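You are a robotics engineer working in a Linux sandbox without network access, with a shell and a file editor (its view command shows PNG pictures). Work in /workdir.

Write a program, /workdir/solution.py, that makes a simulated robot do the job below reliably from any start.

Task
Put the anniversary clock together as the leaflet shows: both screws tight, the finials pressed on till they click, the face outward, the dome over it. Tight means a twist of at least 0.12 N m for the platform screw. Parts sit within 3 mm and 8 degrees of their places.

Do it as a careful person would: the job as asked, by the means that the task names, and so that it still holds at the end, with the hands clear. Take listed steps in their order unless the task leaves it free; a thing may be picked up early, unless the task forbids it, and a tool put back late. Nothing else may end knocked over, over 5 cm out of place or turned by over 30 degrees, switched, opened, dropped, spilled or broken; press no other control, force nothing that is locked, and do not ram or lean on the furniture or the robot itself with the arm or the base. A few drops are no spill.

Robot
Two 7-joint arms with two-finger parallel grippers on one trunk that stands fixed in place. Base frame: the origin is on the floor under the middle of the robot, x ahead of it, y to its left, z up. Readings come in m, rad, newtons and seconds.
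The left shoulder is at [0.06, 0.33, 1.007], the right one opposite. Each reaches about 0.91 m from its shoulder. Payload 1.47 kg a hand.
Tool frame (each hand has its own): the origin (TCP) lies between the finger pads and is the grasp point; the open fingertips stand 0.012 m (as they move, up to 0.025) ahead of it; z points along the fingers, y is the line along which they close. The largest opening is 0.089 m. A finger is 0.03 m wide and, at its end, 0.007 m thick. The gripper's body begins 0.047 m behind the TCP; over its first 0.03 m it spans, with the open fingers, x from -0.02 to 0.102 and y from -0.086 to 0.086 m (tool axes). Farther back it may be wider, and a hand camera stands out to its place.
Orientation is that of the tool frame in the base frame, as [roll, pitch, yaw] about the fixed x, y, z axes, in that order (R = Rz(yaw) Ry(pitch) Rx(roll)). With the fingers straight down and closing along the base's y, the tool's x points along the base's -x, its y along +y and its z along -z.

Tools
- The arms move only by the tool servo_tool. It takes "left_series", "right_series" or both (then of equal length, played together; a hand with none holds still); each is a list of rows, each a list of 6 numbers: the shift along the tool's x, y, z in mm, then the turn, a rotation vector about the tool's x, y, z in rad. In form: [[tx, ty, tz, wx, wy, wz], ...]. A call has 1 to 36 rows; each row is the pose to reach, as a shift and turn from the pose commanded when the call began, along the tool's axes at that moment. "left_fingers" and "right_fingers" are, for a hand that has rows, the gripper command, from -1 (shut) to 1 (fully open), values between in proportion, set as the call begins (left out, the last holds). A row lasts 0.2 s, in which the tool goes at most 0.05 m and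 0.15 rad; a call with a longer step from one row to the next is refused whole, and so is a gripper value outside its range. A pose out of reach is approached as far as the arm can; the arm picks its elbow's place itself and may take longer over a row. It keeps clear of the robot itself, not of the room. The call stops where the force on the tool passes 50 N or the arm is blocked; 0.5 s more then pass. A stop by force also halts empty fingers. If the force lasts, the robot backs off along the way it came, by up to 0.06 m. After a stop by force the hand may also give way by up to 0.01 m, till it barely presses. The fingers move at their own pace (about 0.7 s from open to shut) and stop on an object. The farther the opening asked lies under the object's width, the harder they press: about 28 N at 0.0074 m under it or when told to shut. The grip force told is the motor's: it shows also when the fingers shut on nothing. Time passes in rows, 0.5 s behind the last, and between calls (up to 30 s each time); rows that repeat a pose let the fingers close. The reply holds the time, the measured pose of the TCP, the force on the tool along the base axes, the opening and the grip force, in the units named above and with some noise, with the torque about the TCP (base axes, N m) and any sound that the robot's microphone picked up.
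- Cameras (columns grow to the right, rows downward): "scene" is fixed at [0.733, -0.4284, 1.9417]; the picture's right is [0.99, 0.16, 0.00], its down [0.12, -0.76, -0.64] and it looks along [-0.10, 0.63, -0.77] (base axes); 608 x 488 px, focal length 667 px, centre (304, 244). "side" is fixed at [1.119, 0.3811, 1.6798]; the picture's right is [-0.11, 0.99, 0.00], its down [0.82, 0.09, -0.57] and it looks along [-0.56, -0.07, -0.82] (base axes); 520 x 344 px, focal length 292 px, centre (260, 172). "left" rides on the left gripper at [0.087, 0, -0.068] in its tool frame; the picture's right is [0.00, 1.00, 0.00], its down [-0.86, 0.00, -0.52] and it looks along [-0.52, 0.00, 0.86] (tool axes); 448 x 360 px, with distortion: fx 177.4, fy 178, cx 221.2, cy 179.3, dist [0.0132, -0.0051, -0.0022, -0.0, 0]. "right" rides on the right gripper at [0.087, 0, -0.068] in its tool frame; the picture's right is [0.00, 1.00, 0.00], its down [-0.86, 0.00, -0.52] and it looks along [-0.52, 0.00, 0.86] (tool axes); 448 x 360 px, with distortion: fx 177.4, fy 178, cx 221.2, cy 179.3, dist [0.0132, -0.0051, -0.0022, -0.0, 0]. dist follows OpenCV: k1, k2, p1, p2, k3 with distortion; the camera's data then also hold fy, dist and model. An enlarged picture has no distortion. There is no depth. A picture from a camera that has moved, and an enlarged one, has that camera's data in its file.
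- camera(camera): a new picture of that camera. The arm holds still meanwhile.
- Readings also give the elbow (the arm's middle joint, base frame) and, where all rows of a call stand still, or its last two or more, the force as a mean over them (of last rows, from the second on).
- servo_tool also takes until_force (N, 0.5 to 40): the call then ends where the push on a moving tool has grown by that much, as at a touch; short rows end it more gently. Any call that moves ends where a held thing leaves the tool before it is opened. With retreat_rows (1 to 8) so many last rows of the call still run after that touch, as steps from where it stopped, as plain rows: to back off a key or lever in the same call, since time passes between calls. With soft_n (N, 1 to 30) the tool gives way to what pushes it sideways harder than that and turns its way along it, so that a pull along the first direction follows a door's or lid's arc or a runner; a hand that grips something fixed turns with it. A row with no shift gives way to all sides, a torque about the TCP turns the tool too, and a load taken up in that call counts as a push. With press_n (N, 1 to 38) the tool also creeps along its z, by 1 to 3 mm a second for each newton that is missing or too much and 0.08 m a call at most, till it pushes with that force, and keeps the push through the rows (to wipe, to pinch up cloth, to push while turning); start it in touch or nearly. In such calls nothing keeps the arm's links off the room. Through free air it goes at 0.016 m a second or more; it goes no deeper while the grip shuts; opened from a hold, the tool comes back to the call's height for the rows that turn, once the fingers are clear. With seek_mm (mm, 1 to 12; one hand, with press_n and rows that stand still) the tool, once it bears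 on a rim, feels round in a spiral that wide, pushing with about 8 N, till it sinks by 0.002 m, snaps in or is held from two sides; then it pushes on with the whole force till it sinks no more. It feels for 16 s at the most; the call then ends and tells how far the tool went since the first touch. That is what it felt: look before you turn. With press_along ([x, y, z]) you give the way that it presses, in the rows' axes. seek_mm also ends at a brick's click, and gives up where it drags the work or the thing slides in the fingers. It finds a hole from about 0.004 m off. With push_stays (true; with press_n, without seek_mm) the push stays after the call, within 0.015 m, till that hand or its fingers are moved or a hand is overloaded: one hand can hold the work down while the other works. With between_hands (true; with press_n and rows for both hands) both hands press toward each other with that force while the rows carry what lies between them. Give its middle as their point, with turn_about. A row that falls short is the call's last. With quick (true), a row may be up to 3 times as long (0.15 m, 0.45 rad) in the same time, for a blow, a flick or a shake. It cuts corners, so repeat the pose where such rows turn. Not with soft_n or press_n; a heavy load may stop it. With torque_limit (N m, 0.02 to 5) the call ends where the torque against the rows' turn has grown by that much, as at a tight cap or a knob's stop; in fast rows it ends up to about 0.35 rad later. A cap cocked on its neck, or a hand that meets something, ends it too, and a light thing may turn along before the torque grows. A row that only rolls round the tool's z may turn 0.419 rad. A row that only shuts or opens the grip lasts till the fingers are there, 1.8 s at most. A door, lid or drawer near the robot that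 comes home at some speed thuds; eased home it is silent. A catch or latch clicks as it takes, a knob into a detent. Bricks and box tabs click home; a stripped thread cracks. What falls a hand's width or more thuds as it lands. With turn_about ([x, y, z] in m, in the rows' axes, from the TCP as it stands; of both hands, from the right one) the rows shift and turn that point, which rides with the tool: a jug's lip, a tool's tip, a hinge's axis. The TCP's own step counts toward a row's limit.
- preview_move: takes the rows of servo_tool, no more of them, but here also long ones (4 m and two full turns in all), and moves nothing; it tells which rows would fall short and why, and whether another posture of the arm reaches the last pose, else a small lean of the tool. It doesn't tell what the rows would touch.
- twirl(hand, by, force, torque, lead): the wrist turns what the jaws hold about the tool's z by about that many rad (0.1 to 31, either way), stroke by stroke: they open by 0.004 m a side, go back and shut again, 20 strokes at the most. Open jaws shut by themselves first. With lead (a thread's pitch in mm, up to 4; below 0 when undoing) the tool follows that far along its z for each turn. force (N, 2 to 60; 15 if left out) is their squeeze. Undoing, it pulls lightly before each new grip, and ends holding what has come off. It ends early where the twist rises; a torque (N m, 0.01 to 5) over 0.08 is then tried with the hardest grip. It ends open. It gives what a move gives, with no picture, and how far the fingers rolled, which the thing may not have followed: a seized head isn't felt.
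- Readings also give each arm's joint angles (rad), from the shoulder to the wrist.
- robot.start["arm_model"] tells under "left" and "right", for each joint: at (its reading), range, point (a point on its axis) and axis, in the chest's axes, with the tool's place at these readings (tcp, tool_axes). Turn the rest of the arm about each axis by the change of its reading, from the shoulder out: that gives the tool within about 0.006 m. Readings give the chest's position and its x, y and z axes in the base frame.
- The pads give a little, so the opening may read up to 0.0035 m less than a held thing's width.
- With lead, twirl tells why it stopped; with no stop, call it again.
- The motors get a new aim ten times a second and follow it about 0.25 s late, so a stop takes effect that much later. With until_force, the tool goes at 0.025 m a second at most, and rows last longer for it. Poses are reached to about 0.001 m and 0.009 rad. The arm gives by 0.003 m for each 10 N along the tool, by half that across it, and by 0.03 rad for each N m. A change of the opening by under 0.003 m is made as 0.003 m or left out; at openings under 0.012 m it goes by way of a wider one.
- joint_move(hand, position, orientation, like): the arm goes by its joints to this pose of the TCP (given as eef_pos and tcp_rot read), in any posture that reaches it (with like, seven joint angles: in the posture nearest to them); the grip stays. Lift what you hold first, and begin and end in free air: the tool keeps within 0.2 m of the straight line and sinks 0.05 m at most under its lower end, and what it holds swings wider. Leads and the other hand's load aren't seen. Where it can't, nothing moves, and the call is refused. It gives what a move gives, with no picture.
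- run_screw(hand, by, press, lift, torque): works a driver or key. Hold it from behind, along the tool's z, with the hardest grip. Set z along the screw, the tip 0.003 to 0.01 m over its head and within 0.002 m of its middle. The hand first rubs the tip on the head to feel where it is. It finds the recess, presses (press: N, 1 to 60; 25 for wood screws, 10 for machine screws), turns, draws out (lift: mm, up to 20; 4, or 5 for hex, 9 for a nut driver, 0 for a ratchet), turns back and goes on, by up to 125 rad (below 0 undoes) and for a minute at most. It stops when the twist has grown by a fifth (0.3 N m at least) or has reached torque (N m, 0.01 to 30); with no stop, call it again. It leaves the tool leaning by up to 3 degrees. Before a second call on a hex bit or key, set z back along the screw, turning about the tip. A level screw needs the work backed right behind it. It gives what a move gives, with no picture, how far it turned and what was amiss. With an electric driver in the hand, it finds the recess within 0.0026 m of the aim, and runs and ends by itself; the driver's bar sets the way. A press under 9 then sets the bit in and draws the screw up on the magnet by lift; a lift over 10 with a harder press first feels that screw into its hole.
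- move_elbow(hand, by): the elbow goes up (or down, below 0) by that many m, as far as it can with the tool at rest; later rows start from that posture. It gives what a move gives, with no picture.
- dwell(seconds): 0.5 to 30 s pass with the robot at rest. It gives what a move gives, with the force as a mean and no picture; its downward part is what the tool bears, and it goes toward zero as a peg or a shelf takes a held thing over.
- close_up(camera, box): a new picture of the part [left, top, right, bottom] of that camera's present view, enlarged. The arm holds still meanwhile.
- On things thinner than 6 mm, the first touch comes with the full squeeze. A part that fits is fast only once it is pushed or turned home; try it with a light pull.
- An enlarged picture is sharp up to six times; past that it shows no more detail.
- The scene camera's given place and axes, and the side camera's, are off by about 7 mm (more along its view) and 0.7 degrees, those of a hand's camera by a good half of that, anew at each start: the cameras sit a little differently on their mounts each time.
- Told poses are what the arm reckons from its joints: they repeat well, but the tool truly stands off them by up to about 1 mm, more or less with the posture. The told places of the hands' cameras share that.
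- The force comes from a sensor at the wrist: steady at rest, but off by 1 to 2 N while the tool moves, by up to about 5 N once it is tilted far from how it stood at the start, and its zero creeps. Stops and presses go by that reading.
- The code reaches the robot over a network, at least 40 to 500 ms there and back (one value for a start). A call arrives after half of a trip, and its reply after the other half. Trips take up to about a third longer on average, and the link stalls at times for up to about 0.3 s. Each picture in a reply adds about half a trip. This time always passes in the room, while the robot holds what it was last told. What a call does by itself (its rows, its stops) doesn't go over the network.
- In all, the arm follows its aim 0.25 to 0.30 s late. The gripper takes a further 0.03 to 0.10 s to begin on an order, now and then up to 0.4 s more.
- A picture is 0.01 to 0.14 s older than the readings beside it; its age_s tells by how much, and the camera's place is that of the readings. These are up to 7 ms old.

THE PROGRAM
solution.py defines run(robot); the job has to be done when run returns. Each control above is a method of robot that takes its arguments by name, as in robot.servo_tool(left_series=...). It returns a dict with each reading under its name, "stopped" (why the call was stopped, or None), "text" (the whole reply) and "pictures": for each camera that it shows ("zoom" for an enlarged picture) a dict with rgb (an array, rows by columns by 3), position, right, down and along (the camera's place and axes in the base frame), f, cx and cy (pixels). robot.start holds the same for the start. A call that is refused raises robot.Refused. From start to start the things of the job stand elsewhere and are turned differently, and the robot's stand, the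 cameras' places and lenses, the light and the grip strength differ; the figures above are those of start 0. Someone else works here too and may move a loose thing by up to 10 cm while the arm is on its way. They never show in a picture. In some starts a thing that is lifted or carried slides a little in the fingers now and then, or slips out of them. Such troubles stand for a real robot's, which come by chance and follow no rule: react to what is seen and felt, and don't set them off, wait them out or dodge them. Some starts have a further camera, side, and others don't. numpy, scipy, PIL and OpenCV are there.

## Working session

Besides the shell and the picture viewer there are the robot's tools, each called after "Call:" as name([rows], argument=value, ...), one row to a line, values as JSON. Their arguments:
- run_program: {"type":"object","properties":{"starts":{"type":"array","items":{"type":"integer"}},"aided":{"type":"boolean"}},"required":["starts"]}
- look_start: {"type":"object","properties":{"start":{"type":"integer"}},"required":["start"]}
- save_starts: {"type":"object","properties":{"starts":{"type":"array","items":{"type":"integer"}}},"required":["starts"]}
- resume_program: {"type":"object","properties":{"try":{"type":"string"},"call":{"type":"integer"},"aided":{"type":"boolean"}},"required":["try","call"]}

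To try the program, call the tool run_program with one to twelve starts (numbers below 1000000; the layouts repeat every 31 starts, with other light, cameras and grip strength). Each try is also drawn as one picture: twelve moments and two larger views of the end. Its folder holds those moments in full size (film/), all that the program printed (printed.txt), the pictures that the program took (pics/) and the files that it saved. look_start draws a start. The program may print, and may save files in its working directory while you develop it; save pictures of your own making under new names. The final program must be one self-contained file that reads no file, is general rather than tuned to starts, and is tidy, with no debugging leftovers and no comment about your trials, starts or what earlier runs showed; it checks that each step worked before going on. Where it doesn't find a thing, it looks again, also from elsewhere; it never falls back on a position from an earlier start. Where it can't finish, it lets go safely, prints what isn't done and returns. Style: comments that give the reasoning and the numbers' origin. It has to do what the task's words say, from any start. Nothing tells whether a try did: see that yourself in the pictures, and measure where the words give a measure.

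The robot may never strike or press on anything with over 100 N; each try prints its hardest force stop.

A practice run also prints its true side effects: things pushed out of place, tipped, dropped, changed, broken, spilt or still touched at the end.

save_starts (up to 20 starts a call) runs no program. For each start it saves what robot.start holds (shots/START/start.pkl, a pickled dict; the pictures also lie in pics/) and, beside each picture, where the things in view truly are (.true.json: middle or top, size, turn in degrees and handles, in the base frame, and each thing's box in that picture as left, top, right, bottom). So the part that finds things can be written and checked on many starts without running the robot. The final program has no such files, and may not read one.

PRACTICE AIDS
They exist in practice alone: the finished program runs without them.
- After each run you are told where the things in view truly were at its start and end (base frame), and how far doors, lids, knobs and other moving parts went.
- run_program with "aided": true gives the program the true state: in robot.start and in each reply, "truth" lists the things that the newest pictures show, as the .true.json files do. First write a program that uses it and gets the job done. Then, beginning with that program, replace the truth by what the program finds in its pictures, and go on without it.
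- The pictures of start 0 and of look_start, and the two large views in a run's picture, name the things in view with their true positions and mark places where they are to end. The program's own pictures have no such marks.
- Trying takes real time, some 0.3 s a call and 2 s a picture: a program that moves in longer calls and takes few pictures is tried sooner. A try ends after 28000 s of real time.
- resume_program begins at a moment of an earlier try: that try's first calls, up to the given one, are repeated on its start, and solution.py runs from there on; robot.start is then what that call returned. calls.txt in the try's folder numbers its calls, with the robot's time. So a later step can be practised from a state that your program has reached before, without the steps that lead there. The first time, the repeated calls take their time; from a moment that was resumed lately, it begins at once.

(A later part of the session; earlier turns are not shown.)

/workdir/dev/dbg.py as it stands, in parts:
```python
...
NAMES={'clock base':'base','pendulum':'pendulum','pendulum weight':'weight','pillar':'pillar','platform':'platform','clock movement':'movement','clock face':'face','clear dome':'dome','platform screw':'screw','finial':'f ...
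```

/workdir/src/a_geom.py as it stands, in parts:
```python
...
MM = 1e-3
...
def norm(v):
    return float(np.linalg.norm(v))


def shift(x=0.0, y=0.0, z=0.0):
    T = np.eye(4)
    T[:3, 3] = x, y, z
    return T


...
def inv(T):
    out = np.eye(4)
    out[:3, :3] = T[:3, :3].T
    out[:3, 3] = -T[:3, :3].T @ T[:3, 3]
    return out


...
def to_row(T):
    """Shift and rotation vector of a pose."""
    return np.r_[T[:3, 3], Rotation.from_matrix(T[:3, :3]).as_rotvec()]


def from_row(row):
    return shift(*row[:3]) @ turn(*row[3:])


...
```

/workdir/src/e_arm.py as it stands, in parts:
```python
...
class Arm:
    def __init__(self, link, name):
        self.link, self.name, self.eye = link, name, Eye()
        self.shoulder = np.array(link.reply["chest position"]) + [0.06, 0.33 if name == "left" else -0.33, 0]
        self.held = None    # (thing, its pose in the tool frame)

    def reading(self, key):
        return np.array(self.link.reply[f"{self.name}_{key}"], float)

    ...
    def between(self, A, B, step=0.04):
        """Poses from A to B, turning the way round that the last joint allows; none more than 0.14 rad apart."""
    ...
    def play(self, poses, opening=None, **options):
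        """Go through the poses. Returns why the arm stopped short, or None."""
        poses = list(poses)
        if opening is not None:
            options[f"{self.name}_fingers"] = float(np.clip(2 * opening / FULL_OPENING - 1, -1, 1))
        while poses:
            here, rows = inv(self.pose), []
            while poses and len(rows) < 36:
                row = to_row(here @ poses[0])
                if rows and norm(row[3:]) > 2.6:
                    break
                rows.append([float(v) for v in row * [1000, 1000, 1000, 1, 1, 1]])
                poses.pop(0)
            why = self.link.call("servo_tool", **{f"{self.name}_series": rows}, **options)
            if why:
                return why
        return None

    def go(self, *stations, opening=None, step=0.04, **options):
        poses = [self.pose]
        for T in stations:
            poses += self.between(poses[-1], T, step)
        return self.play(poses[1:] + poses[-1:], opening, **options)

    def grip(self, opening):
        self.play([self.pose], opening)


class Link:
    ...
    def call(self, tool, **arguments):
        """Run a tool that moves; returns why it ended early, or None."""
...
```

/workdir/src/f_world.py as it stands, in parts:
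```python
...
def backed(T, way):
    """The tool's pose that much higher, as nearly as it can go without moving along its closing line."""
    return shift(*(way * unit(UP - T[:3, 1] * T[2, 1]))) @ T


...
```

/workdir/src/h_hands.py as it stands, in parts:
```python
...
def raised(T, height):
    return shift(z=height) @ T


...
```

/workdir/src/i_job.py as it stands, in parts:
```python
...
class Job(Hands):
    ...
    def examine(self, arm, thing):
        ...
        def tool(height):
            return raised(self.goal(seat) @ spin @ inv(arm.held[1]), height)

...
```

```bash
cd /workdir && cat src/f_world.py
```

```text
# ---------------------------------------------------------------- kinds of part, and how each can be held

def spins(n):
    return np.array([turn(z=2 * np.pi * k / n) for k in range(n)])


class Grip:
    """The tool's pose in a part's frame when the pads, this far apart, hold it at this point."""

    def __init__(self, pose, point, width, cost):
        self.pose, self.point, self.width, self.cost = pose, point, width, cost
        self.axial = pose[2, 2] < -0.999


class Hold:
    """A place to pinch (mm): height on the part's axis, azimuths of the closing line, width between the pads.

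    depths: how far the fingertips may pass that place, the best first; leans: the angles (degrees)
    that the fingers may make with the part's axis.
    """

    def __init__(self, height, azimuths, width, depths, leans=range(0, 91, 15), cost=0.0, offsets=(0, 6, 10)):
        self.height, self.azimuths, self.width, self.depths = height, azimuths, width, depths
        self.leans, self.cost, self.offsets = leans, cost, offsets

    def grips(self, solid):
        point, width = np.array([0, 0, self.height * MM]), self.width * MM
        boxes = hand_boxes(width)
        for bearing, lean, offset, depth in itertools.product(
                self.azimuths, {s * a for a in self.leans for s in SIDES},
                {s * x for x in self.offsets for s in SIDES}, self.depths):
            pose = (shift(*point) @ turn(z=np.radians(bearing - 90)) @ turn(y=np.pi + np.radians(lean))
                    @ shift(-offset * MM, 0, depth * MM - fingertip(width)))
            own = apply(inv(pose), solid.cloud)
            own[:, 1] = np.abs(own[:, 1])
            gaps = box_gaps(own, boxes, 1)
            if gaps[:3].min() > -0.3 * MM and gaps[3:].min() > 4 * MM:
                yield Grip(pose, point, width, self.cost + abs(lean) / 90 + (offset / 16) ** 2
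                           + 0.25 * self.depths.index(depth))


class Kind:
    """symmetry: the turns that leave the part looking the same."""

    def __init__(self, name, solid, symmetry, holds):
        self.name, self.solid, self.symmetry, self.holds = name, solid, symmetry, holds
        self.round = len(symmetry) > 4

    def grips(self):
        return [grip for hold in self.holds for grip in hold.grips(self.solid)]


def with_ends_swapped(turns, height):
    return np.concatenate([turns, turns @ shift(z=height * MM) @ turn(y=np.pi)])


ROUND = spins(24)
KINDS = {kind.name: kind for kind in [
    Kind("base", BASE, spins(2), []),
    Kind("pendulum", PENDULUM, spins(4), [Hold(45, (0, 22.5, 45, 67.5), 12.9, (7,), range(0, 76, 15), offsets=(0, 8))]),
    Kind("weight", WEIGHT, with_ends_swapped(spins(48), 15.8), [
        Hold(7.9, (90,), 16, (5.5, 4), (0, 8, 15, 30, 45, 60, 75, 90), offsets=(0, 9, 11.5))]),
    Kind("pillar", PILLAR, with_ends_swapped(ROUND, PILLAR_HEIGHT), [
        Hold(PILLAR_HEIGHT - 2, (90,), 15.8, (16,), (0,), offsets=(0,)),
        Hold(38, (90,), 13.8, (5,), (60, 75, 90), 0.3, (0,)),
        Hold(38, (90,), 15.8, (5,), (15, 30, 45), 0.5, (0, 8))]),
    Kind("platform", PLATFORM, spins(2), [
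        Hold(2.1, (90,), 28, (6, 3, 1.3), (0, 10, 20, 30, 45), offsets=(0, 11)),
        Hold(8.8, (0,), 27.6, (4,), (0, 10, 20, 30, 45), 1.0, (0, 11))]),
    Kind("screw", SCREW, ROUND, [
        Hold(5.3, (90,), 9, (1.1,), (0,), offsets=(0, 5, 8.5)),
        Hold(3.8, (90,), 12, (3,), range(0, 181, 10), 1.5, (0, 11.5))]),
    Kind("movement", MOVEMENT, spins(1), [
        Hold(26, (90, 270), 22, (10, 5), range(0, 91, 15), offsets=(0, 8)),
        Hold(30, (0, 180), 48, (6,), range(0, 91, 15), 0.6, (0, 8))]),
    Kind("finial", FINIAL, ROUND, [Hold(10, (90,), 11.7, (6.5, 4))]),
    Kind("face", FACE, spins(1), [Hold(42, (0, 180), 49.6, (7, 4), (0, 15, 30, 45), offsets=(0, 9)),
                                  Hold(30, (0, 180), 49.6, (1,), (90,), 1.0, (0,))]),
    Kind("dome", DOME, ROUND, [Hold(186, (90,), 22, (8, 5), range(0, 61, 15))])]}


class Thing:
    def __init__(self, solid, pose, kind=None):
        self.solid, self.pose, self.kind = solid, pose, kind
        self.host = None    # what it is fitted on

    @property
    def middle(self):
        return apply(self.pose, self.solid.middle)

    @property
    def placed(self):
        return self.solid, self.pose


def part(name, pose):
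    return Thing(KINDS[name].solid, pose, KINDS[name])


# ---------------------------------------------------------------- what stands where, and the room left for a hand

class World:
    def __init__(self, table):
        self.table, self.boards, self.scenery, self.parts = table, [], [], []

    @property
    def things(self):
        return self.boards + self.scenery + self.parts

    def ground(self, points):
        """Height of the table or board under each point."""
        points = np.asarray(points, float)
        z = np.full(points.shape[:-1], self.table)
        for b in self.boards:
            on = (np.abs(apply(inv(b.pose), points)[..., :2]) < b.solid.high[:2]).all(-1)
            z = np.where(on, self.table + BOARD_THICK, z)
        return z

    def near(self, point, radius, but=()):
        """(solid, pose) of the things about a point, to be drawn with one that is being fitted."""
        return [t.placed for t in self.things if t not in but and norm(t.middle - point) < radius + t.solid.radius]


class Room:
    """The world's obstacles as points: all of them near the fingers, one in 10 mm for the rest of the hand."""

    def __init__(self, world, but=(), extra=()):
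        self.world = world
        clouds = [apply(T, solid.cloud) for solid, T in [t.placed for t in world.things if t not in but] + list(extra)]
        self.fine = np.vstack(clouds + [np.zeros((1, 3))])
        self.tree, self.coarse = cKDTree(self.fine), thinned(self.fine, 0.01)

    def gap(self, T, boxes, corners, exact=True):
        """Room between the hand and the things, and between the fingers and the ground.

        Only the fingers may come really close: the rest of the hand is known less well.
        """
        to_tool = inv(T)
        far = apply(to_tool, self.coarse)
        far = far[(np.abs(far) < [0.15, 0.13, 0.33]).all(1)]
        far[:, 1] = np.abs(far[:, 1])
        gaps = box_gaps(far, boxes) - 5 * MM
        if exact and gaps[:3].min() < 8 * MM:
            low, high = boxes[:3, 0].min(0), boxes[:3, 1].max(0)
            close = apply(to_tool, self.fine[self.tree.query_ball_point(
                apply(T, [0, 0, (low[2] + high[2]) / 2]), np.hypot(high[1], 0.039) + 8 * MM)]).reshape(-1, 3)
            close[:, 1] = np.abs(close[:, 1])
            gaps[:3] = np.minimum(box_gaps(close, boxes[:3], 1) - [0, 0, 1.5 * MM], 8 * MM)
        points = apply(T, corners)
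        height = points[:, 2] - self.world.ground(points) - np.where(corners[:, 2] < -0.04, 6 * MM, 0)
        return gaps.min(), height.min()

    def load_gap(self, solid, T):
        """Room round the bounding box of a thing that is carried."""
        points = apply(inv(T), self.coarse)
        lowest = apply(T, solid.points)
        return min(box_gaps(points, np.array([[solid.low, solid.high]]))[0] - 3 * MM,
                   (lowest[:, 2] - self.world.ground(lowest)).min())

    def free(self, arm, T, opening):
        """Room for the hand, its load and the forearm on the way somewhere."""
        boxes, corners = hand_shape(round(opening, 3))
        gap = min(self.gap(T, boxes, corners, exact=False))
        if arm.held:
            gap = min(gap, self.load_gap(arm.held[0].solid, T @ arm.held[1]))
        wrist = arm.wrist(T)
        forearm = wrist + np.outer([0, 0.25, 0.5], arm.shoulder + 0.25 * UP - wrist)
        return min(gap, lengths(self.coarse[:, None] - forearm).min() - 0.06)


@functools.lru_cache(maxsize=256)
def hand_shape(opening, gap=None):
    boxes = hand_boxes(opening, gap)
    return boxes, hand_corners(boxes)


def route(arm, room, start, goal, opening):
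    """Stations of a short way between two poses that keeps 15 mm from everything, or as much as its ends do."""
    wanted = min(0.015, room.free(arm, start, opening) - 2 * MM, room.free(arm, goal, opening) - 2 * MM)

    def lifted(T, height, back):
        out = T.copy()
        out[:3, 3] += back * unit((arm.shoulder - T[:3, 3]) * [1, 1, 0])
        out[2, 3] = max(out[2, 3], height)
        return out

    def passable(A, B):
        poses = arm.between(A, B)
        return (np.isfinite(arm.strain(np.array(poses[:-1] + [B]))[:-1]).all()
                and all(room.free(arm, T, opening) > wanted for T in arm.between(A, B, 0.02)[:-1]))

    if passable(start, goal):
        return [goal]
    low = min(start[2, 3], goal[2, 3])
    exits = [(rise + 1.2 * back, low + rise, back) for rise in (0.03, 0.06, 0.1, 0.14, 0.18, 0.23, 0.29, 0.36)
             for back in (0, 0.04, 0.08, 0.14, 0.22)]

    @functools.cache
    def leg(end, height, back):
        """Stations from an end up to that height: straight up while the arm reaches, then back toward the shoulder."""
        T = (start, goal)[end]
        top = lifted(T, height, back)
        for share in (1, 0.6, 0.3, 0) if back else (1,):
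            knee = lifted(T, T[2, 3] + share * (height - T[2, 3]), 0)
            if all(np.isfinite(arm.strain(S)) and room.free(arm, S, opening) > wanted for S in (knee, top)) \
                    and passable(T, knee) and passable(knee, top):
                return [knee, top]
        return None

    for _, height, back in sorted(exits):
        up, down = (next(filter(None, (leg(end, height, b) for b in (0, 0.04, 0.08, 0.14, 0.22) if b >= back)), None)
                    for end in (0, 1))
        if up and down and passable(up[-1], down[-1]):
            return up + down[::-1] + [goal]
    raise Trouble("no free way for the hand")


# ---------------------------------------------------------------- choosing a grip

OPEN_BY = 6 * MM    # round a part that is to be picked up
LET_GO_BY = 4 * MM  # from one that is set down


def backed(T, way):
    """The tool's pose that much higher, as nearly as it can go without moving along its closing line."""
    return shift(*(way * unit(UP - T[:3, 1] * T[2, 1]))) @ T


def tightness(gap, ample, least):
    return np.inf if gap < least else 2.0 * max(1 - gap / ample, 0) ** 2


class Stances:
    """The ways for one arm to have a part at one of some poses, with each grip; coming and going straight up."""

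    def __init__(self, arm, room, grips, poses, rise, spare, costs=0.0):
        self.arm, self.room, self.grips, self.poses, self.rise, self.spare = arm, room, grips, poses, rise, spare
        self.tools = poses[None] @ np.array([g.pose for g in grips])[:, None]
        lean = np.arccos(np.clip(-self.tools[..., 2, 2], -1, 1))
        roll = np.arcsin(np.minimum(np.abs(self.tools[..., 2, 1]), 1))
        self.rough = (np.maximum(arm.strain(self.tools), arm.strain(shift(z=rise) @ self.tools))
                      + 0.3 * lean + 2 * roll + np.where(roll > 0.5, np.inf, 0) + costs)
        for g, grip in enumerate(grips):
            corners = hand_shape(grip.width + spare, grip.width)[1]
            lowest = (self.tools[g, :, 2, :3] @ corners.T).min(1) + self.tools[g, :, 2, 3]
            self.rough[g, lowest < room.world.table + 0.4 * MM] = np.inf
        self.bound = self.rough.min(1)

    @functools.cache
    def best(self, g):
        """Cost and number of the best pose for this grip."""
        shape, best = hand_shape(self.grips[g].width + self.spare, self.grips[g].width), (np.inf, None)
        for k in np.argsort(self.rough[g])[:100]:
            if self.rough[g, k] >= best[0]:
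                break
            gap, height = self.room.gap(self.tools[g, k], *shape)
            cost = self.rough[g, k] + tightness(gap, 5 * MM, 0.5 * MM) + tightness(height, 2 * MM, 0.4 * MM) / 2
            for up in np.arange(0.012, self.rise + 0.011, 0.012):
                if cost < best[0]:
                    higher = self.room.gap(backed(self.tools[g, k], up), *shape)[0]
                    if higher < gap:
                        cost, gap = cost + tightness(higher, 5 * MM, 0.5 * MM), higher
            best = min(best, (cost, k), key=lambda pair: pair[0])
        return best


class Plan:
    def __init__(self, cost=np.inf, arm=None, grip=None, taken=None, put=None):
        """taken, put: the part's pose as it is picked up and set down."""
        self.cost, self.arm, self.grip, self.taken, self.put = cost, arm, grip, taken, put


def best_plan(take, put, limit=np.inf):
    """The cheapest grip that suits both ends of a carry, if one costs less than the limit."""
    plan = Plan(limit)
    bounds = np.array([g.cost for g in take.grips]) + take.bound + put.bound
    for g in np.argsort(bounds):
        if bounds[g] >= plan.cost:
            break
        cost, k = take.best(g)
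        if cost + take.grips[g].cost + put.bound[g] < plan.cost:
            more, j = put.best(g)
            if cost + more + take.grips[g].cost < plan.cost:
                plan = Plan(cost + more + take.grips[g].cost, take.arm, take.grips[g], take.poses[k], put.poses[j])
    return plan
```

```bash
cd /workdir && cat src/h_hands.py src/i_job.py; cat dev/build.py dev/dbg.py dev/p1.py dev/off.py
```

```text
# ---------------------------------------------------------------- looking, picking up and putting down

def raised(T, height):
    return shift(z=height) @ T


class Hands:
    def __init__(self, robot):
        self.robot, self.link = robot, Link(robot)
        self.arms = [Arm(self.link, name) for name in HANDS]
        self.lens = {name: robot.start["pictures"][name] for name in HANDS}
        self.world = None

    # ------------------------------------------------------------ moving

    def room(self, arm, but=()):
        return Room(self.world, [*but, *(arm.held or ())[:1]])

    def move(self, arm, *stations, **options):
        why = arm.go(*stations, **options)
        if why:
            raise Trouble(f"the {arm.name} arm stopped: {why}")

    def park(self, arm):
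        """Out of the other arm's way, beside its own shoulder."""
        rest = arm.posed(arm.shoulder + [0.26, 0.14 * np.sign(arm.shoulder[1]), 0.11], -UP, 0)
        if norm(arm.pose[:3, 3] - rest[:3, 3]) > 0.02:
            self.move(arm, *route(arm, self.room(arm), arm.pose, rest, arm.opening))

    def travel(self, arm, goal, *then, opening=None):
        for other in self.arms:
            if other is not arm:
                self.park(other)
        widest = max(arm.opening, opening or 0)
        self.move(arm, *route(arm, self.room(arm), arm.pose, goal, widest), *then, opening=opening)

    # ------------------------------------------------------------ pictures

    def enlarged(self, arm, centre, half):
        """An undistorted picture of a part of the hand camera's field: its centre and half its height in pixels."""
        size = np.array(self.lens[arm.name]["rgb"].shape[1::-1])
        half = np.clip(half, size[1] / 12, size[1] / 2) * size / size[1]
        centre = np.clip(centre, half, size - half)
        box = [int(round(v)) for v in (*(centre - half), *(centre + half))]
        return self.robot.close_up(camera=arm.name, box=box)["pictures"]["zoom"]

    def view(self, arm, picture):
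        view = View(picture, arm.eye)
        view.hidden_by = [(fingers(arm.opening), view.tool)]
        return view

    def snap(self, arm, point, radius):
        lens = self.lens[arm.name]
        x, y, z = apply(inv(arm.pose @ CAMERA_MOUNT @ arm.eye.offset), point)
        scale = lens["f"] / max(z, 0.03)
        centre = np.array([lens["cx"] + x * scale, lens["cy"] + y * scale])
        return self.view(arm, self.enlarged(arm, centre, radius * scale * np.hypot(1, np.hypot(x, y) / z)))

    def vantage(self, arm, point, radius, earlier=(), distance=None, slant=0.6):
        """A pose from which the camera sees a place freely, and from another side than the earlier views.

        About 35 degrees off the vertical is best: from straight above, flat brass glares white.
        """
        room, out = self.room(arm), azimuth(point - arm.shoulder)
        tools = np.array([arm.posed(point, np.sin(lean) * level(out + side) - np.cos(lean) * UP, twist)
                          for lean, side in [(0, 0)] + list(itertools.product((0.3, 0.55, 0.8, 1.05), (-1, -0.5, 0, 0.5, 1)))
                          for twist in np.arange(-2.4, 2.5, 0.4)])
        options = []
        for far, bearing in itertools.product((1, 1.25, 1.6, 2.1), (0, -0.35)):
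            way = far * (distance or max(0.15, 0.09 + 1.3 * radius))
            T = tools.copy()
            T[:, :3, 3] = point - T[:, :3, :3] @ apply(CAMERA_MOUNT, way * np.array([0, np.sin(bearing), np.cos(bearing)]))
            sight = (T @ CAMERA_MOUNT)[:, :3, 3] - point
            sight /= lengths(sight)[:, None]
            cost = (arm.strain(T) + 2 * np.abs(np.arccos(sight[:, 2]) - slant) + 1.5 * (far - 1)
                    + 0.5 * lengths(T[:, :3, 3] - arm.pose[:3, 3]))
            for view in earlier:
                cost += 3 * np.maximum(0.8 - np.arccos(np.clip(sight @ unit(view.pose[:3, 3] - point), -1, 1)), 0)
            options += [(c, pose, s, way) for c, pose, s in zip(cost, T, sight) if np.isfinite(c)]
        best = np.inf, None
        for cost, T, sight, way in sorted(options, key=lambda option: option[0]):
            if cost >= best[0]:
                break
            along = (room.coarse - point) @ sight
            aside = lengths(room.coarse - point - np.outer(along, sight))
            cost += 2 * ((along > radius + 0.008) & (along < way) & (aside < min(radius, 0.02) + 0.006)).any()
            if cost < best[0] and room.free(arm, T, FULL_OPENING if arm.held is None else arm.opening) > 0.015:
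                best = cost, T
        if best[1] is None:
            raise Trouble("no place to look from")
        return best[1]

    def look(self, arm, point, radius, earlier=(), margin=0.012, **wishes):
        self.travel(arm, self.vantage(arm, point, radius, earlier, **wishes), opening=None if arm.held else FULL_OPENING)
        return self.snap(arm, point, radius + margin)

    def refit(self, thing, views, prior=FREE, reach=3 * MM, pose=None):
        """The thing's pose by these views, and how much of its outline they bear out."""
        others = self.world.near(thing.middle, thing.solid.radius + 0.06, [thing] + [a.held[0] for a in self.arms if a.held])
        return fit(thing.solid, thing.pose if pose is None else pose, views, prior, others, reach)

    # ------------------------------------------------------------ picking up

    def pick(self, plan, thing, views):
        arm, grip = plan.arm, plan.grip
        spin = inv(thing.pose) @ plan.taken
        self.travel(arm, backed(plan.taken @ grip.pose, 0.04),
                    backed(plan.taken @ grip.pose, 0.022), opening=grip.width + OPEN_BY + 0.01)
        # A last look, for someone may have moved it meanwhile.
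        view = self.snap(arm, thing.middle, thing.solid.radius + 0.008)
        pose, share = self.refit(thing, views + [view])
        _, there = self.refit(thing, [view], belief([3e-4] * 3 + [0.02] * 3), MM, pose)
        self.note("last look", thing, pose, [view], share, there)
        if there < 0.35:
            raise Trouble(f"the {thing.kind.name} is no longer where it was")
        thing.pose = pose
        goal = pose @ spin @ grip.pose
        self.move(arm, backed(goal, 0.02), backed(goal, 0.012), opening=grip.width + OPEN_BY, step=0.008)
        self.move(arm, goal, step=3 * MM, until_force=6)
        arm.grip(max(grip.width - 0.008, 0))
        self.note("grip", thing.kind.name, grip.width, arm.opening, to_row(inv(goal) @ arm.pose) * 1000)
        if abs(arm.opening - grip.width) > 1.6 * MM:
            raise Trouble(f"the fingers closed to {arm.opening / MM:.1f} mm on the {thing.kind.name}")
        # The pads centre the part and square it up; only its place and lean in their plane stay as they were.
        at_point = inv(grip.pose) @ shift(*grip.point)
        at_point[:3, :3] = np.eye(3)
        error = to_row(inv(at_point) @ inv(arm.pose) @ pose @ spin @ grip.pose @ at_point) * [1, 0, 1, 0, 1, 0]
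        arm.held = thing, at_point @ from_row(error) @ inv(at_point) @ inv(grip.pose)
        self.move(arm, backed(arm.pose, 0.012), backed(arm.pose, 0.04), step=0.012)

    def in_hand(self, arm, grip):
        """Look at the held part, and allow for any slide in the fingers."""
        thing, pose = arm.held
        if abs(arm.opening - grip.width) > 2.5 * MM:
            raise Trouble(f"the {thing.kind.name} has slipped")
        view = self.snap(arm, apply(arm.pose @ pose, thing.solid.middle), thing.solid.radius + 0.005)
        pads = inv(pose) @ shift(*apply(pose, grip.point))
        seen, share = self.refit(thing, [view], belief([6e-4, 2e-4, 15e-4, 0.008, 0.03, 0.008], pads), 2 * MM,
                                 view.tool @ pose)
        self.note("in hand", thing, seen, [view], share, to_row(inv(pads) @ inv(pose) @ inv(view.tool) @ seen @ pads) * 1000)
        arm.held = thing, inv(view.tool) @ seen

    def let_go(self, arm, grip, rise):
        thing, pose = arm.held
        thing.pose = arm.pose @ pose
        arm.grip(grip.width + LET_GO_BY)
        arm.held = None
        self.move(arm, raised(arm.pose, 0.01), raised(arm.pose, rise), step=0.015)

    def note(self, *what):
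        pass


# ---------------------------------------------------------------- the job

class Seat:
    """Where a part goes on its host (mm), and how far above that place it meets its socket, pin or rod."""

    def __init__(self, name, host, place, entry):
        self.kind, self.host, self.offset, self.entry = KINDS[name], host, shift(*np.array(place) * MM), entry * MM
        self.thing = None


def leaflet_steps():
    platform = PLINTH + PILLAR_HEIGHT
    return [Seat("pendulum", "base", (0, 0, PLINTH), 7),
            *[Seat("weight", "pendulum", (x * ARM_PIN, y * ARM_PIN, ARM_TOP), 13.3)
              for x, y in ((1, 1), (-1, -1), (1, -1), (-1, 1))],
            *[Seat("pillar", "base", (s * ROD, 0, PLINTH), ROD_TOP - PLINTH) for s in SIDES],
            Seat("platform", "base", (0, 0, platform), ROD_TOP - platform),
            *[Seat("screw", "base", (s * ROD, 0, platform + PLATFORM_THICK - SHANK), SHANK) for s in SIDES],
            Seat("movement", "platform", (0, 0, PLATFORM_THICK), 8.3),
            *[Seat("finial", "movement", (s * 17, 2, CASE_TOP), 6.5) for s in SIDES],
            Seat("face", "movement", (0, -13, 3), 18.3),
            Seat("dome", "base", (0, 0, LEDGE), 152)]


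def laid_level(thing):
    """The same pose for a round part, spun so that its y axis is level: pads then close level on it too."""
    T = thing.pose
    if thing.kind.round and abs(T[2, 2]) < 0.9995:
        return frame(T[:3, 3], T[:3, 2], UP)
    return T


class Job(Hands):
    def __init__(self, robot):
        super().__init__(robot)
        self.seats, self.fitted = leaflet_steps(), {}

    def goal(self, seat):
        return self.fitted[seat.host].pose @ seat.offset

    def examine(self, arm, thing):
        views = []
        for _ in range(2):
            views.append(self.look(arm, thing.middle, thing.solid.radius, views))
        thing.pose, share = self.refit(thing, views, reach=4 * MM)
        thing.pose, share = self.refit(thing, views, reach=1.5 * MM)
        self.note("examine", thing, thing.pose, views, share)
        if share < 0.5:
            raise Trouble(f"the {thing.kind.name} is not where it was")
        return views

    def takes(self, arm, thing, grips):
        return Stances(arm, self.room(arm, [thing]), grips, laid_level(thing) @ thing.kind.symmetry, 0.04, OPEN_BY)

    def direct_plan(self, arm, thing, seat):
        grips = thing.kind.grips
        turns = thing.kind.symmetry
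        if seat.kind.name == "screw":
            grips = [g for g in grips if g.axial and g.width < 0.01]
        if seat.kind.name == "movement":
            turns = spins(2)
        put = Stances(arm, self.room(arm, [thing]), grips, self.goal(seat) @ turns, seat.entry + 0.025, LET_GO_BY)
        return best_plan(self.takes(arm, thing, grips), put)

    def measure_host(self, arm, seat):
        """Fit the base, and the part that this seat is on, in the held part's own view."""
        base, host = self.fitted["base"], self.fitted[seat.host]
        load = [(arm.held[0].solid, arm.pose @ arm.held[1])]
        view = self.snap(arm, apply(base.pose, [0, 0, 0.035]), 0.085)
        view.hidden_by += load
        pose, share = self.refit(base, [view], belief([0.002, 0.002, 3e-4, 1e-3, 1e-3, 0.03]))
        self.note("base", base, pose, [view], share, to_row(inv(base.pose) @ pose) * 1000)
        if share < 0.4:
            raise Trouble("the base is not where it was")
        moved = pose @ inv(base.pose)
        for thing in self.world.parts:
            if thing.host or thing is base:
                thing.pose = moved @ thing.pose
        if host is not base:
            view = self.snap(arm, apply(host.pose, host.solid.middle * [1, 1, 0.7]), host.solid.radius * 0.85)
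            view.hidden_by += load
            pose, share = self.refit(host, [view], belief([4e-4, 4e-4, 2e-4, 0.003, 0.003, 0.03]), 1.5 * MM)
            self.note("host", host, pose, [view], share, to_row(inv(host.pose) @ pose) * 1000)
            host.pose = pose

    def line_up(self, arm, goal):
        """Come straight down to a pose. The joints stick by up to 0.7 mm, but hardly sideways after such a move."""
        for _ in range(4):
            self.move(arm, raised(goal, 0.008), goal, step=0.008)
            off = apply(arm.pose, arm.held[1][:3, 3]) - apply(goal, arm.held[1][:3, 3])
            self.note("line up", off * 1000)
            if norm(off[:2]) < 0.3 * MM:
                break

    def insert(self, plan, seat):
        arm, grip, thing = plan.arm, plan.grip, plan.arm.held[0]
        spin = inv(self.goal(seat)) @ plan.put

        def tool(height):
            return raised(self.goal(seat) @ spin @ inv(arm.held[1]), height)

        self.travel(arm, tool(seat.entry + 0.025), tool(seat.entry + 0.012))
        self.in_hand(arm, grip)
        self.measure_host(arm, seat)
        self.line_up(arm, tool(seat.entry + 0.003))
        self.lower(arm, seat, tool)
        self.let_go(arm, grip, 0.04)
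        thing.host, seat.thing = self.fitted[seat.host], thing
        thing.pose = self.goal(seat) @ spin
        self.fitted[thing.kind.name] = thing

    def lower(self, arm, seat, tool):
        poses = arm.between(arm.pose, tool(max(seat.entry - 0.003, 0.002)), 1.2 * MM)
        poses += arm.between(poses[-1], tool(0.002), 5 * MM)
        poses += arm.between(poses[-1], tool(-0.002), 1.0 * MM)
        why = arm.play(poses, until_force=4)
        left = (arm.pose[:3, 3] - tool(0)[:3, 3])
        self.note("lowered", why, left * 1000, arm.reading("force"))
        if left[2] > 1.5 * MM:
            raise Trouble("blocked")


import glob,sys,pickle,base64
src=''.join(open(f).read() for f in sorted(glob.glob('/workdir/src/*.py'))).rstrip()+'\n'
for f in sys.argv[1:]:
    if f.endswith('.pkl'): src+='\nimport pickle,base64\nSTATE=base64.b64decode(%r)\n'%base64.b64encode(open(f,'rb').read())
    elif '=' in f: src+='\n'+f+'\n'
    else: src+='\n\n'+open(f).read()
compile(src,'solution.py','exec'); open('/workdir/solution.py','w').write(src); print(len(src.splitlines()),'lines')
import pickle, time, traceback
np.set_printoptions(suppress=True, linewidth=200, precision=2)
def overlay(view,items,others=()):
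    im=view.rgb[:,:,::-1].copy()
    for solid,T in items:
        pl,n,wi,wo=outline(view,solid,T,others,4)
        for p,w in zip(view.project(apply(T,pl)),wi):
            cv2.circle(im,(int(round(p[0]*16)),int(round(p[1]*16))),8,(255,0,255) if w==BRASS else (0,0,255),-1,cv2.LINE_AA,4)
    return im
class Counted:
    def __init__(s,r): s.r=r; s.n=globals().get('CALL0',0); s.start=r.start; s.Refused=r.Refused; s.truth=r.start.get('truth')
    def __getattr__(s,k):
        f=getattr(s.r,k)
        def g(**a):
            s.n+=1; out=f(**a)
            if out.get('truth'): s.truth=out['truth']
            if k not in('close_up','servo_tool','camera'): print('   #%d'%s.n,k,a,'->',{q:v for q,v in out.items() if not q.startswith(('left','right','chest','text','pictures','truth'))})
            elif out.get('heard') or (out.get('stopped') and 'until_force' not in a): print('   #%d'%s.n,k,'heard',out.get('heard'),'stopped',out.get('stopped'))
            return out
        return g
class Noting:
    def note(self,tag,*a):
        if len(a)>=3 and isinstance(a[0],Thing):
            th,T,views=a[:3]; nm=th.kind.name if th.kind else 'board'
            others=self.world.near(th.middle,th.solid.radius+.06,[th]+[x.held[0] for x in self.arms if x.held])
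            for k,v in enumerate(views):
                f='n%04d_%s_%s%d'%(self.robot.n,tag.replace(' ',''),nm,k)
                cv2.imwrite(f+'.jpg',overlay(v,[(th.solid,T)],others))
                if globals().get('KEEP'): pickle.dump(dict(rgb=v.rgb,f=v.f,c=v.centre,told=v.told,off=v.eye.offset,gains=v.eye.gains,T=T,T0=th.pose,name=nm,w=[x.opening for x in self.arms if x.eye is v.eye],world=self.state()),open(f+'.pkl','wb'))
            a=(nm,(apply(T,th.solid.middle)*1000).round(1),'tilt %.1f'%np.degrees(angle(T[:3,2],UP)))+a[3:]
        print('#%d t=%.0f'%(self.robot.n,self.link.reply['t']),tag,*[round(x,4) if isinstance(x,float) else x for x in a])
    def state(self):
        P=self.world.parts
        return dict(n=self.robot.n,table=self.world.table,boards=[b.pose for b in self.world.boards],scenery=[b.pose for b in self.world.scenery],parts=[(p.kind.name,p.pose,P.index(p.host) if p.host else None) for p in P],
          seats=[P.index(s.thing) if s.thing else None for s in self.seats],fitted={k:P.index(v) for k,v in self.fitted.items()},eyes=[(a.eye.offset,a.eye.gains) for a in self.arms],
          lens={h:{k:self.lens[h][k] for k in('f','cx','cy')} for h in HANDS})
    def save(self,name): pickle.dump(self.state(),open('s%04d_%s.pkl'%(self.robot.n,name),'wb'))
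    def restore(self,s):
        W=self.world=World(s['table']); W.boards=[Thing(b,T) for b,T in zip((LEFT_BOARD,RIGHT_BOARD),s['boards'])]; W.scenery=[Thing(LEAFLET,T) for T in s['scenery']]
        P=W.parts=[part(n,T) for n,T,h in s['parts']]
        for p,(n,T,h) in zip(P,s['parts']): p.host=None if h is None else P[h]
        for q,i in zip(self.seats,s['seats']): q.thing=None if i is None else P[i]
        self.fitted={k:P[i] for k,i in s['fitted'].items()}
        for a,(o,g) in zip(self.arms,s['eyes']): a.eye.offset,a.eye.gains=o,g
def begin(cls,robot):
    r=Counted(robot); s=pickle.loads(STATE) if 'STATE' in globals() else None
    if s: r.n=s['n']; r.start=dict(r.start); r.start['pictures']={h:dict(s['lens'][h],rgb=np.zeros((360,448,3),np.uint8)) for h in HANDS}
    j=cls(r)
    if s: j.restore(s)
    return j,s
NAMES={'clock base':'base','pendulum':'pendulum','pendulum weight':'weight','pillar':'pillar','platform':'platform','clock movement':'movement','clock face':'face','clear dome':'dome','platform screw':'screw','finial':'finial'}
class Dev(Noting,Job): pass
def from_truth(j):
    W=j.world=World(.74); R=turn(z=-np.pi/2)
    W.boards=[Thing(LEFT_BOARD,shift(.6792,.3896,.748)@R),Thing(RIGHT_BOARD,shift(.6798,-.2198,.748)@R)]
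    W.scenery=[Thing(LEAFLET,shift(.87,.08,.74)@R)]
    up=lambda x,y,z,yaw=0:shift(x,y,z)@turn(z=np.radians(yaw))
    W.parts=[part('base',up(.6047,.0299,.7397,74.9)),part('pendulum',up(.699,.225,.74,-103)),*[part('weight',up(x,y,.748)) for x,y in((.554,.402),(.556,.458),(.644,.371),(.685,.451))],
      *[part('pillar',up(.66,y,.748)) for y in(.42,.48)],part('platform',from_row([0.75022,0.4835,0.7564,-0.1548,-0.102,-1.1957])),part('movement',up(.657,-.3369,.7485,31.3)),part('face',up(.765,.315,.748,-90)),
      part('dome',up(.721,-.163,.748)),part('screw',up(.58,-.229,.748)),part('screw',up(.539,-.291,.74)),
      *[part('finial',frame(c,level(np.radians(a)),UP)@shift(z=-.0155)) for c,a in(([.8,-.317,.754],-61),([.868,-.168,.746],114))]]
    j.fitted={'base':W.parts[0]}
    j.arms[0].eye.offset=from_row(np.array([4.62,-1.29,-6.59,8.25,1.1,-3.42])*MM); j.arms[1].eye.offset=from_row(np.array([-1.43,1.28,-5.09,-1.12,9.26,-5.35])*MM)
def run(robot):
    j,s=begin(Dev,robot)
    if not s: from_truth(j)
    arm=j.arms[0]
    for k,seat in enumerate(j.seats[:8]):
        if seat.thing: continue
        j.save('seat%d'%k)
        th=next(p for p in j.world.parts if p.kind is seat.kind and not p.host)
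        views=j.examine(arm,th); t=time.time(); plan=j.direct_plan(arm,th,seat)
        print('plan',plan.cost,to_row(inv(plan.grip.pose))*1000,'%.1fs'%(time.time()-t))
        j.pick(plan,th,views); j.insert(plan,seat)
    j.save('end')
exec(open('/workdir/dev/tools.py').read()); load(); exec(open('/workdir/dev/dbg.py').read().replace('def overlay','def overlay2').replace('overlay(v','overlay2(v'))
class Dev(Noting,Job): pass
class FakeRobot:
    Refused=RuntimeError
    def __init__(s,start=1): s.start=pk('/workdir/shots/%d/start.pkl'%start); s.n=0
def offline(f=None,start=1):
    j=Dev(FakeRobot(start))
    if f: s=pk(f); j.restore(s.get('world',s))
    return j
```

View /workdir/start0/pics/000_scene.png

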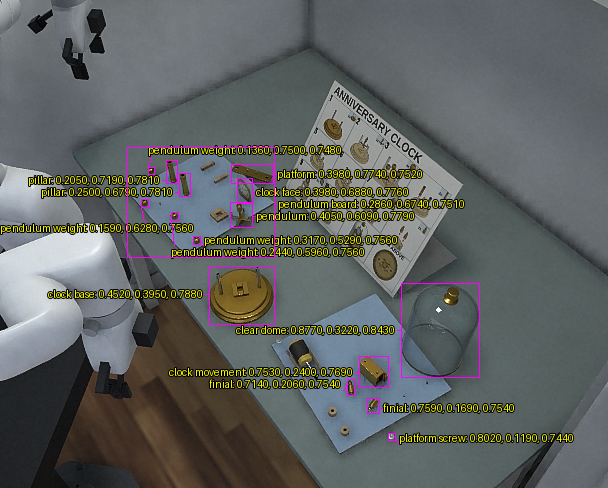

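```bash
cd /workdir && cat shots/1/pics/*scene.true.json | head -c 3500; echo; ls shots/1/pics; cat runs/013_start1/printed.txt | head -60; cat dev/tools.py
```

```text
{"time_s": 0.0, "things": [{"name": "clock base", "centre": [0.605, 0.03, 0.788], "size": [0.142, 0.142, 0.096], "yaw": 75.0, "tilt": 0, "foot_top_z": [0.74, 0.836], "box": [278, 222, 346, 296]}, {"name": "pendulum", "centre": [0.699, 0.225, 0.771], "size": [0.043, 0.043, 0.063], "yaw": -103.0, "tilt": 0, "foot_top_z": [0.74, 0.803], "box": [331, 185, 349, 210]}, {"name": "pendulum weight", "centre": [0.554, 0.402, 0.756], "size": [0.016, 0.016, 0.016], "yaw": 38.0, "tilt": 0, "foot_top_z": [0.748, 0.764], "box": [272, 158, 278, 166]}, {"name": "pendulum weight", "centre": [0.556, 0.458, 0.756], "size": [0.016, 0.016, 0.016], "yaw": -72.0, "tilt": 0, "foot_top_z": [0.748, 0.764], "box": [271, 146, 277, 153]}, {"name": "pendulum weight", "centre": [0.644, 0.371, 0.756], "size": [0.016, 0.016, 0.016], "yaw": -66.0, "tilt": 0, "foot_top_z": [0.748, 0.764], "box": [307, 163, 313, 170]}, {"name": "pendulum weight", "centre": [0.685, 0.451, 0.756], "size": [0.016, 0.016, 0.016], "yaw": -96.0, "tilt": 0, "foot_top_z": [0.748, 0.764], "box": [318, 144, 325, 151]}, {"name": "pillar", "centre": [0.66, 0.48, 0.781], "size": [0.015, 0.014, 0.066], "yaw": -90.0, "tilt": 0, "foot_top_z": [0.748, 0.814], "box": [308, 122, 314, 147]}, {"name": "pillar", "centre": [0.66, 0.42, 0.781], "size": [0.015, 0.014, 0.066], "yaw": -90.0, "tilt": 0, "foot_top_z": [0.748, 0.814], "box": [311, 135, 317, 159]}, {"name": "platform", "centre": [0.751, 0.485, 0.762], "size": [0.104, 0.028, 0.013], "yaw": -68.0, "tilt": 10, "foot_top_z": [0.746, 0.778], "box": [330, 131, 358, 147]}, {"name": "clock movement", "centre": [0.659, -0.34, 0.769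], "size": [0.057, 0.029, 0.043], "yaw": 31.0, "tilt": 0, "foot_top_z": [0.748, 0.791], "box": [358, 412, 396, 456]}, {"name": "clock face", "centre": [0.765, 0.315, 0.776], "size": [0.05, 0.003, 0.057], "yaw": -90.0, "tilt": 0, "foot_top_z": [0.748, 0.805], "box": [358, 157, 364, 185]}, {"name": "clear dome", "centre": [0.721, -0.163, 0.845], "size": [0.127, 0.127, 0.194], "yaw": -113.0, "tilt": 0, "foot_top_z": [0.748, 0.942], "box": [353, 262, 436, 370]}, {"name": "platform screw", "centre": [0.58, -0.229, 0.752], "size": [0.012, 0.012, 0.008], "yaw": 109.0, "tilt": 0, "foot_top_z": [0.748, 0.756], "box": [313, 375, 320, 382]}, {"name": "platform screw", "centre": [0.539, -0.291, 0.744], "size": [0.012, 0.012, 0.008], "yaw": 162.0, "tilt": 0, "foot_top_z": [0.74, 0.748], "box": [292, 414, 300, 421]}, {"name": "finial", "centre": [0.8, -0.317, 0.754], "size": [0.012, 0.012, 0.031], "yaw": -61.0, "tilt": 90, "foot_top_z": [0.748, 0.76], "box": [448, 403, 465, 420]}, {"name": "finial", "centre": [0.868, -0.168, 0.746], "size": [0.012, 0.012, 0.031], "yaw": 114.0, "tilt": 90, "foot_top_z": [0.74, 0.752], "box": [459, 328, 474, 343]}]}
000_left.json
000_left.png
000_left.true.json
000_right.json
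000_right.png
000_right.true.json
000_scene.json
000_scene.png
000_scene.true.json
000_side.json
000_side.png
000_side.true.json
#7 t=19 examine pendulum [697.8 224.7 771.7] tilt 0.2 0.8846
plan 0.029713363491143042 [    0.      -0.      62.94 -2221.44 -2221.44     0.  ] 0.2s
#9 t=22 last look pendulum [697.9 224.9 771.5] tilt 0.3 0.7455 0.8607
#12 t=26 grip pendulum 0.0129 0.0129 [ 0.79  0.54 -0.23 -0.08 -5.11  2.71]
#15 t=33 in hand pendulum [603.6  30.  815.1] tilt 0.9 0.6882 [-0.02 -0.11 -0.21  9.96  4.02 -4.37]
#16 t=33 base base [604.4  29.8 787.6] tilt 0.0 0.7993 [-0.15  0.27  0.23 -0.04  0.04 -3.91]
#17 t=35 line up [-0.25 -0.8   0.43]
#18 t=36 line up [0.46 0.34 0.12]
#19 t=38 line up [ 0.79  0.38 -0.17]
#20 t=39 line up [-0.2   0.44  0.02]
#21 t=42 lowered stopped in row 12 (left hand): the force on the tool changed by as much as was asked; the commanded pose now lies on the row's line, as far along as the tool got [-0.16  0.04  0.42] [0.2 1.2 0. ]
#27 t=52 examine weight [553.9 399.8 755.7] tilt 6.3 0.0262
Traceback (most recent call last):
  File "solution.py", line 1330, in run
    views=j.examine(arm,th); t=time.time(); plan=j.direct_plan(arm,th,seat)
  File "solution.py", line 1183, in examine
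    raise Trouble(f"the {thing.kind.name} is not where it was")
<run_path>.Trouble: the weight is not where it was
import glob,pickle,sys,os,time
def load(names=None):
    for f in sorted(glob.glob('/workdir/src/*.py')):
        if names is None or os.path.basename(f)[0] in names: exec(compile(open(f).read(),f,'exec'),globals())
def overlay(view,items,sc=1,others=()):
    im=cv2.resize(view.rgb[:,:,::-1].copy(),None,fx=sc,fy=sc,interpolation=cv2.INTER_CUBIC)
    for solid,T in items:
        pl,n,wi,wo=outline(view,solid,T,others,3)
        for p,w in zip(view.project(apply(T,pl)),wi):
            cv2.circle(im,(int(round(((p[0]+.5)*sc-.5)*16)),int(round(((p[1]+.5)*sc-.5)*16))),8,[(255,0,255),(0,0,255),(0,255,0),(0,255,255),(0,0,255),(255,255,255)][w],-1,cv2.LINE_AA,4)
    return im
def montage(ims,n,f='/tmp/a.png',sc=1):
    h=max(i.shape[0] for i in ims); w=max(i.shape[1] for i in ims)
    ims=[np.pad(i,((0,h-i.shape[0]),(0,w-i.shape[1]),(0,0))) for i in ims]
    while len(ims)%n: ims.append(np.zeros_like(ims[0]))
    m=np.vstack([np.hstack(ims[i:i+n]) for i in range(0,len(ims),n)])
    cv2.imwrite(f,m if sc==1 else cv2.resize(m,None,fx=sc,fy=sc,interpolation=cv2.INTER_AREA))
def pk(f): return pickle.load(open(f,'rb'))
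def joint(models,params,groups,eyes,free,iters=6,reach0=12,fixed_eyes=False,verbose=True):
    """groups: list of [modelname, T, views, doubt, others]; fits poses, eye offsets and the free geometry params together."""
    guess=[g[1] for g in groups]; p0=dict(params)
    for it in range(iters):
        reach=int(max(3,reach0*0.6**it)); ng=len(groups); N=6*ng+6*len(eyes)+len(free)
        H=np.zeros((N,N)); gv=np.zeros(N); res=[]
        base={n:models[n](params) for n in {g[0] for g in groups}}
        pert={n:[models[n]({**params,k:params[k]+0.1}) for k in free] for n in base}
        for gi,(name,T,views,doubt,others) in enumerate(groups):
            s=slice(6*gi,6*gi+6); H[s,s]+=np.diag(1/doubt**2); gv[s]-=to_row(inv(guess[gi])@T)/doubt**2
            for v in views:
                b=outline(v,base[name],T,others,4)
                if len(b[0])<4: continue
                off,w,J,Jc=edge_equations(v,T,b,reach)
                A=np.zeros((len(off),N)); A[:,s]=J
                if not fixed_eyes: e=eyes.index(v.eye); A[:,6*ng+6*e:6*ng+6*e+6]=Jc
                C=inv(v.pose)@T
                own=np.argmin([np.abs(p.distance(b[0]))+(p.stuff!=b[2])*1. for p in base[name].pieces],0)
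                sup=lambda S:np.array([(v.pixels(apply(C,p.points))@b[1].T).max(0) for p in S.pieces])[own,np.arange(len(own))]
                s0=sup(base[name])
                for k in range(len(free)): A[:,N-len(free)+k]=(sup(pert[name][k])-s0)/0.1
                res.append(off[w>.3]); w=w/(1+(off/(0.3*reach))**2)/(0.5*reach)
                H+=A.T@(A*w[:,None]); gv+=A.T@(w*off)
        for e,eye in enumerate(eyes):
            s=slice(6*ng+6*e,6*ng+6*e+6); d=np.array([.004]*3+[.007]*3); H[s,s]+=np.diag(1/d**2)
            if not fixed_eyes: gv[s]-=to_row(eye.offset)/d**2
        for k,n in enumerate(free): i=N-len(free)+k; H[i,i]+=1; gv[i]-=params[n]-p0[n]
        x=np.linalg.solve(H,gv); sd=np.sqrt(np.diag(np.linalg.inv(H)))
        for gi,g in enumerate(groups): g[1]=g[1]@from_row(x[6*gi:6*gi+6])
        for e,eye in enumerate(eyes): eye.offset=eye.offset@from_row(x[6*ng+6*e:6*ng+6*e+6])
        for k,n in enumerate(free): params[n]+=x[N-len(free)+k]
        r=np.concatenate(res)
    if verbose:
        print('median |res| px %.2f'%np.median(np.abs(r)),'n',len(r))
        if not fixed_eyes:
            for e,eye in enumerate(eyes): print(' eye',(to_row(eye.offset)*1000).round(2),'sd',(sd[6*ng+6*e:6*ng+6*e+6]*1000).round(2))
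        print(' ',', '.join('%s=%.2f(%.2f)'%(n,params[n],sd[N-len(free)+k]) for k,n in enumerate(free)))
def hough(views,T,rs,zs,arc=1.3):
    A=np.zeros((len(zs),len(rs)))
    for v in views:
        g=cv2.GaussianBlur(np.log(v.rgb.astype(np.float32)+20),(0,0),.8); m=np.sqrt((cv2.Sobel(g,-1,1,0)**2+cv2.Sobel(g,-1,0,1)**2).sum(2)); m=np.minimum(m,.8)
        a=azimuth(apply(inv(T),v.pose[:3,3]))+np.linspace(-arc,arc,40)
        R,Z,Aa=np.meshgrid(rs,zs,a); P=np.stack([R*np.cos(Aa),R*np.sin(Aa),Z],-1)*MM
        uv=v.project(apply(T,P)).astype(np.float32).reshape(len(zs),-1,2)
        A+=cv2.remap(m,uv,None,cv2.INTER_LINEAR).reshape(R.shape).mean(2)
    A=(A-A.min())/(A.max()-A.min()); im=cv2.applyColorMap((A[::-1]*255).astype(np.uint8),cv2.COLORMAP_INFERNO)
    pk_=np.argwhere((A==ndimage.maximum_filter(A,7))&(A>.45)); print([(round(float(rs[j]),1),round(float(zs[i]),1),round(float(A[i,j]),2)) for i,j in pk_])
    return im
```

```bash
cd /workdir && python - <<'E'
import re
p='src/e_arm.py'; s=open(p).read()
s=s.replace('''        self.held = None    # (thing, its pose in the tool frame)
''','''        self.held = None    # (thing, its pose in the tool frame)
        self.aim = self.pose
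''')
s=s.replace('''        """Go through the poses. Returns why the arm stopped short, or None."""
''','''        """Go through the poses. Returns why the arm stopped short, or None.

        Rows count from the commanded pose, which isn't told. The joints stick at random by up to 0.7 mm
        round it, so it is carried on from call to call and only drawn a little toward each reading.
        """
''')
s=s.replace('''            here, rows = inv(self.pose), []
''','''            here, rows = inv(self.aim), []
''')
s=s.replace('''                poses.pop(0)
            why = self.link.call("servo_tool", **{f"{self.name}_series": rows}, **options)
            if why:
                return why
        return None
''','''                last = poses.pop(0)
            why = self.use("servo_tool", **{f"{self.name}_series": rows}, **options)
            if why:
                return why
            off = to_row(inv(last) @ self.pose)
            if "press_n" not in options and norm(off[:3]) < 3 * MM:
                self.aim = last @ from_row(0.35 * off)
        return None

    def use(self, tool, **arguments):
        why = self.link.call(tool, **arguments)
        self.aim = self.pose
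        return why
''')
s=s.replace("        poses = [self.pose]\n        for T in stations:","        poses = [self.aim]\n        for T in stations:")
s=s.replace("self.play([self.pose], opening)","self.play([self.aim], opening)")
open(p,'w').write(s)
p='src/h_hands.py'; s=open(p).read()
s=s.replace("backed(arm.pose, 0.012), backed(arm.pose, 0.04)","backed(arm.aim, 0.012), backed(arm.aim, 0.04)").replace("raised(arm.pose, 0.01), raised(arm.pose, rise)","raised(arm.aim, 0.01), raised(arm.aim, rise)")
open(p,'w').write(s)
p='src/i_job.py'; s=open(p).read()
s=s.replace("poses = arm.between(arm.pose, tool(max","poses = arm.between(arm.aim, tool(max")
open(p,'w').write(s)
p='dev/p1.py'; s=open(p).read()
s=s.replace('''        views=j.examine(arm,th); t''','''        by_truth(j)
        views=j.examine(arm,th); t''')
s=s.replace('def run(robot):','''def by_truth(j):
    tr=j.robot.camera(camera='scene')['truth']
    if isinstance(tr,dict): tr=tr['things']
    for name,kind in NAMES.items():
        cs=[np.array(t['centre']) for t in tr if t['name']==name]; ps=[p for p in j.world.parts if p.kind.name==kind]
        lost=[p for p in ps if not p.host and kind!='base' and all(norm((p.middle-c)[:2])>.006 for c in cs)]
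        new=[c for c in cs if all(norm((p.middle-c)[:2])>.006 for p in ps)]
        if len(lost)==1 and len(new)==1: print('moved',kind,lost[0].middle,new[0]); lost[0].pose=shift(*(new[0]-lost[0].middle))@lost[0].pose
def run(robot):''')
open(p,'w').write(s)
E
ls runs/013_start1 | head -30; python dev/build.py dev/dbg.py dev/p1.py runs/013_start1/s00*_seat1.pkl
```

```text
calls.txt
film
film.png
n0007_examine_pendulum0.jpg
n0007_examine_pendulum1.jpg
n0009_lastlook_pendulum0.jpg
n0015_inhand_pendulum0.jpg
n0016_base_base0.jpg
n0027_examine_weight0.jpg
n0027_examine_weight1.jpg
pics
printed.txt
s0000_seat0.pkl
s0023_seat1.pkl
solution.py
1358 lines
```

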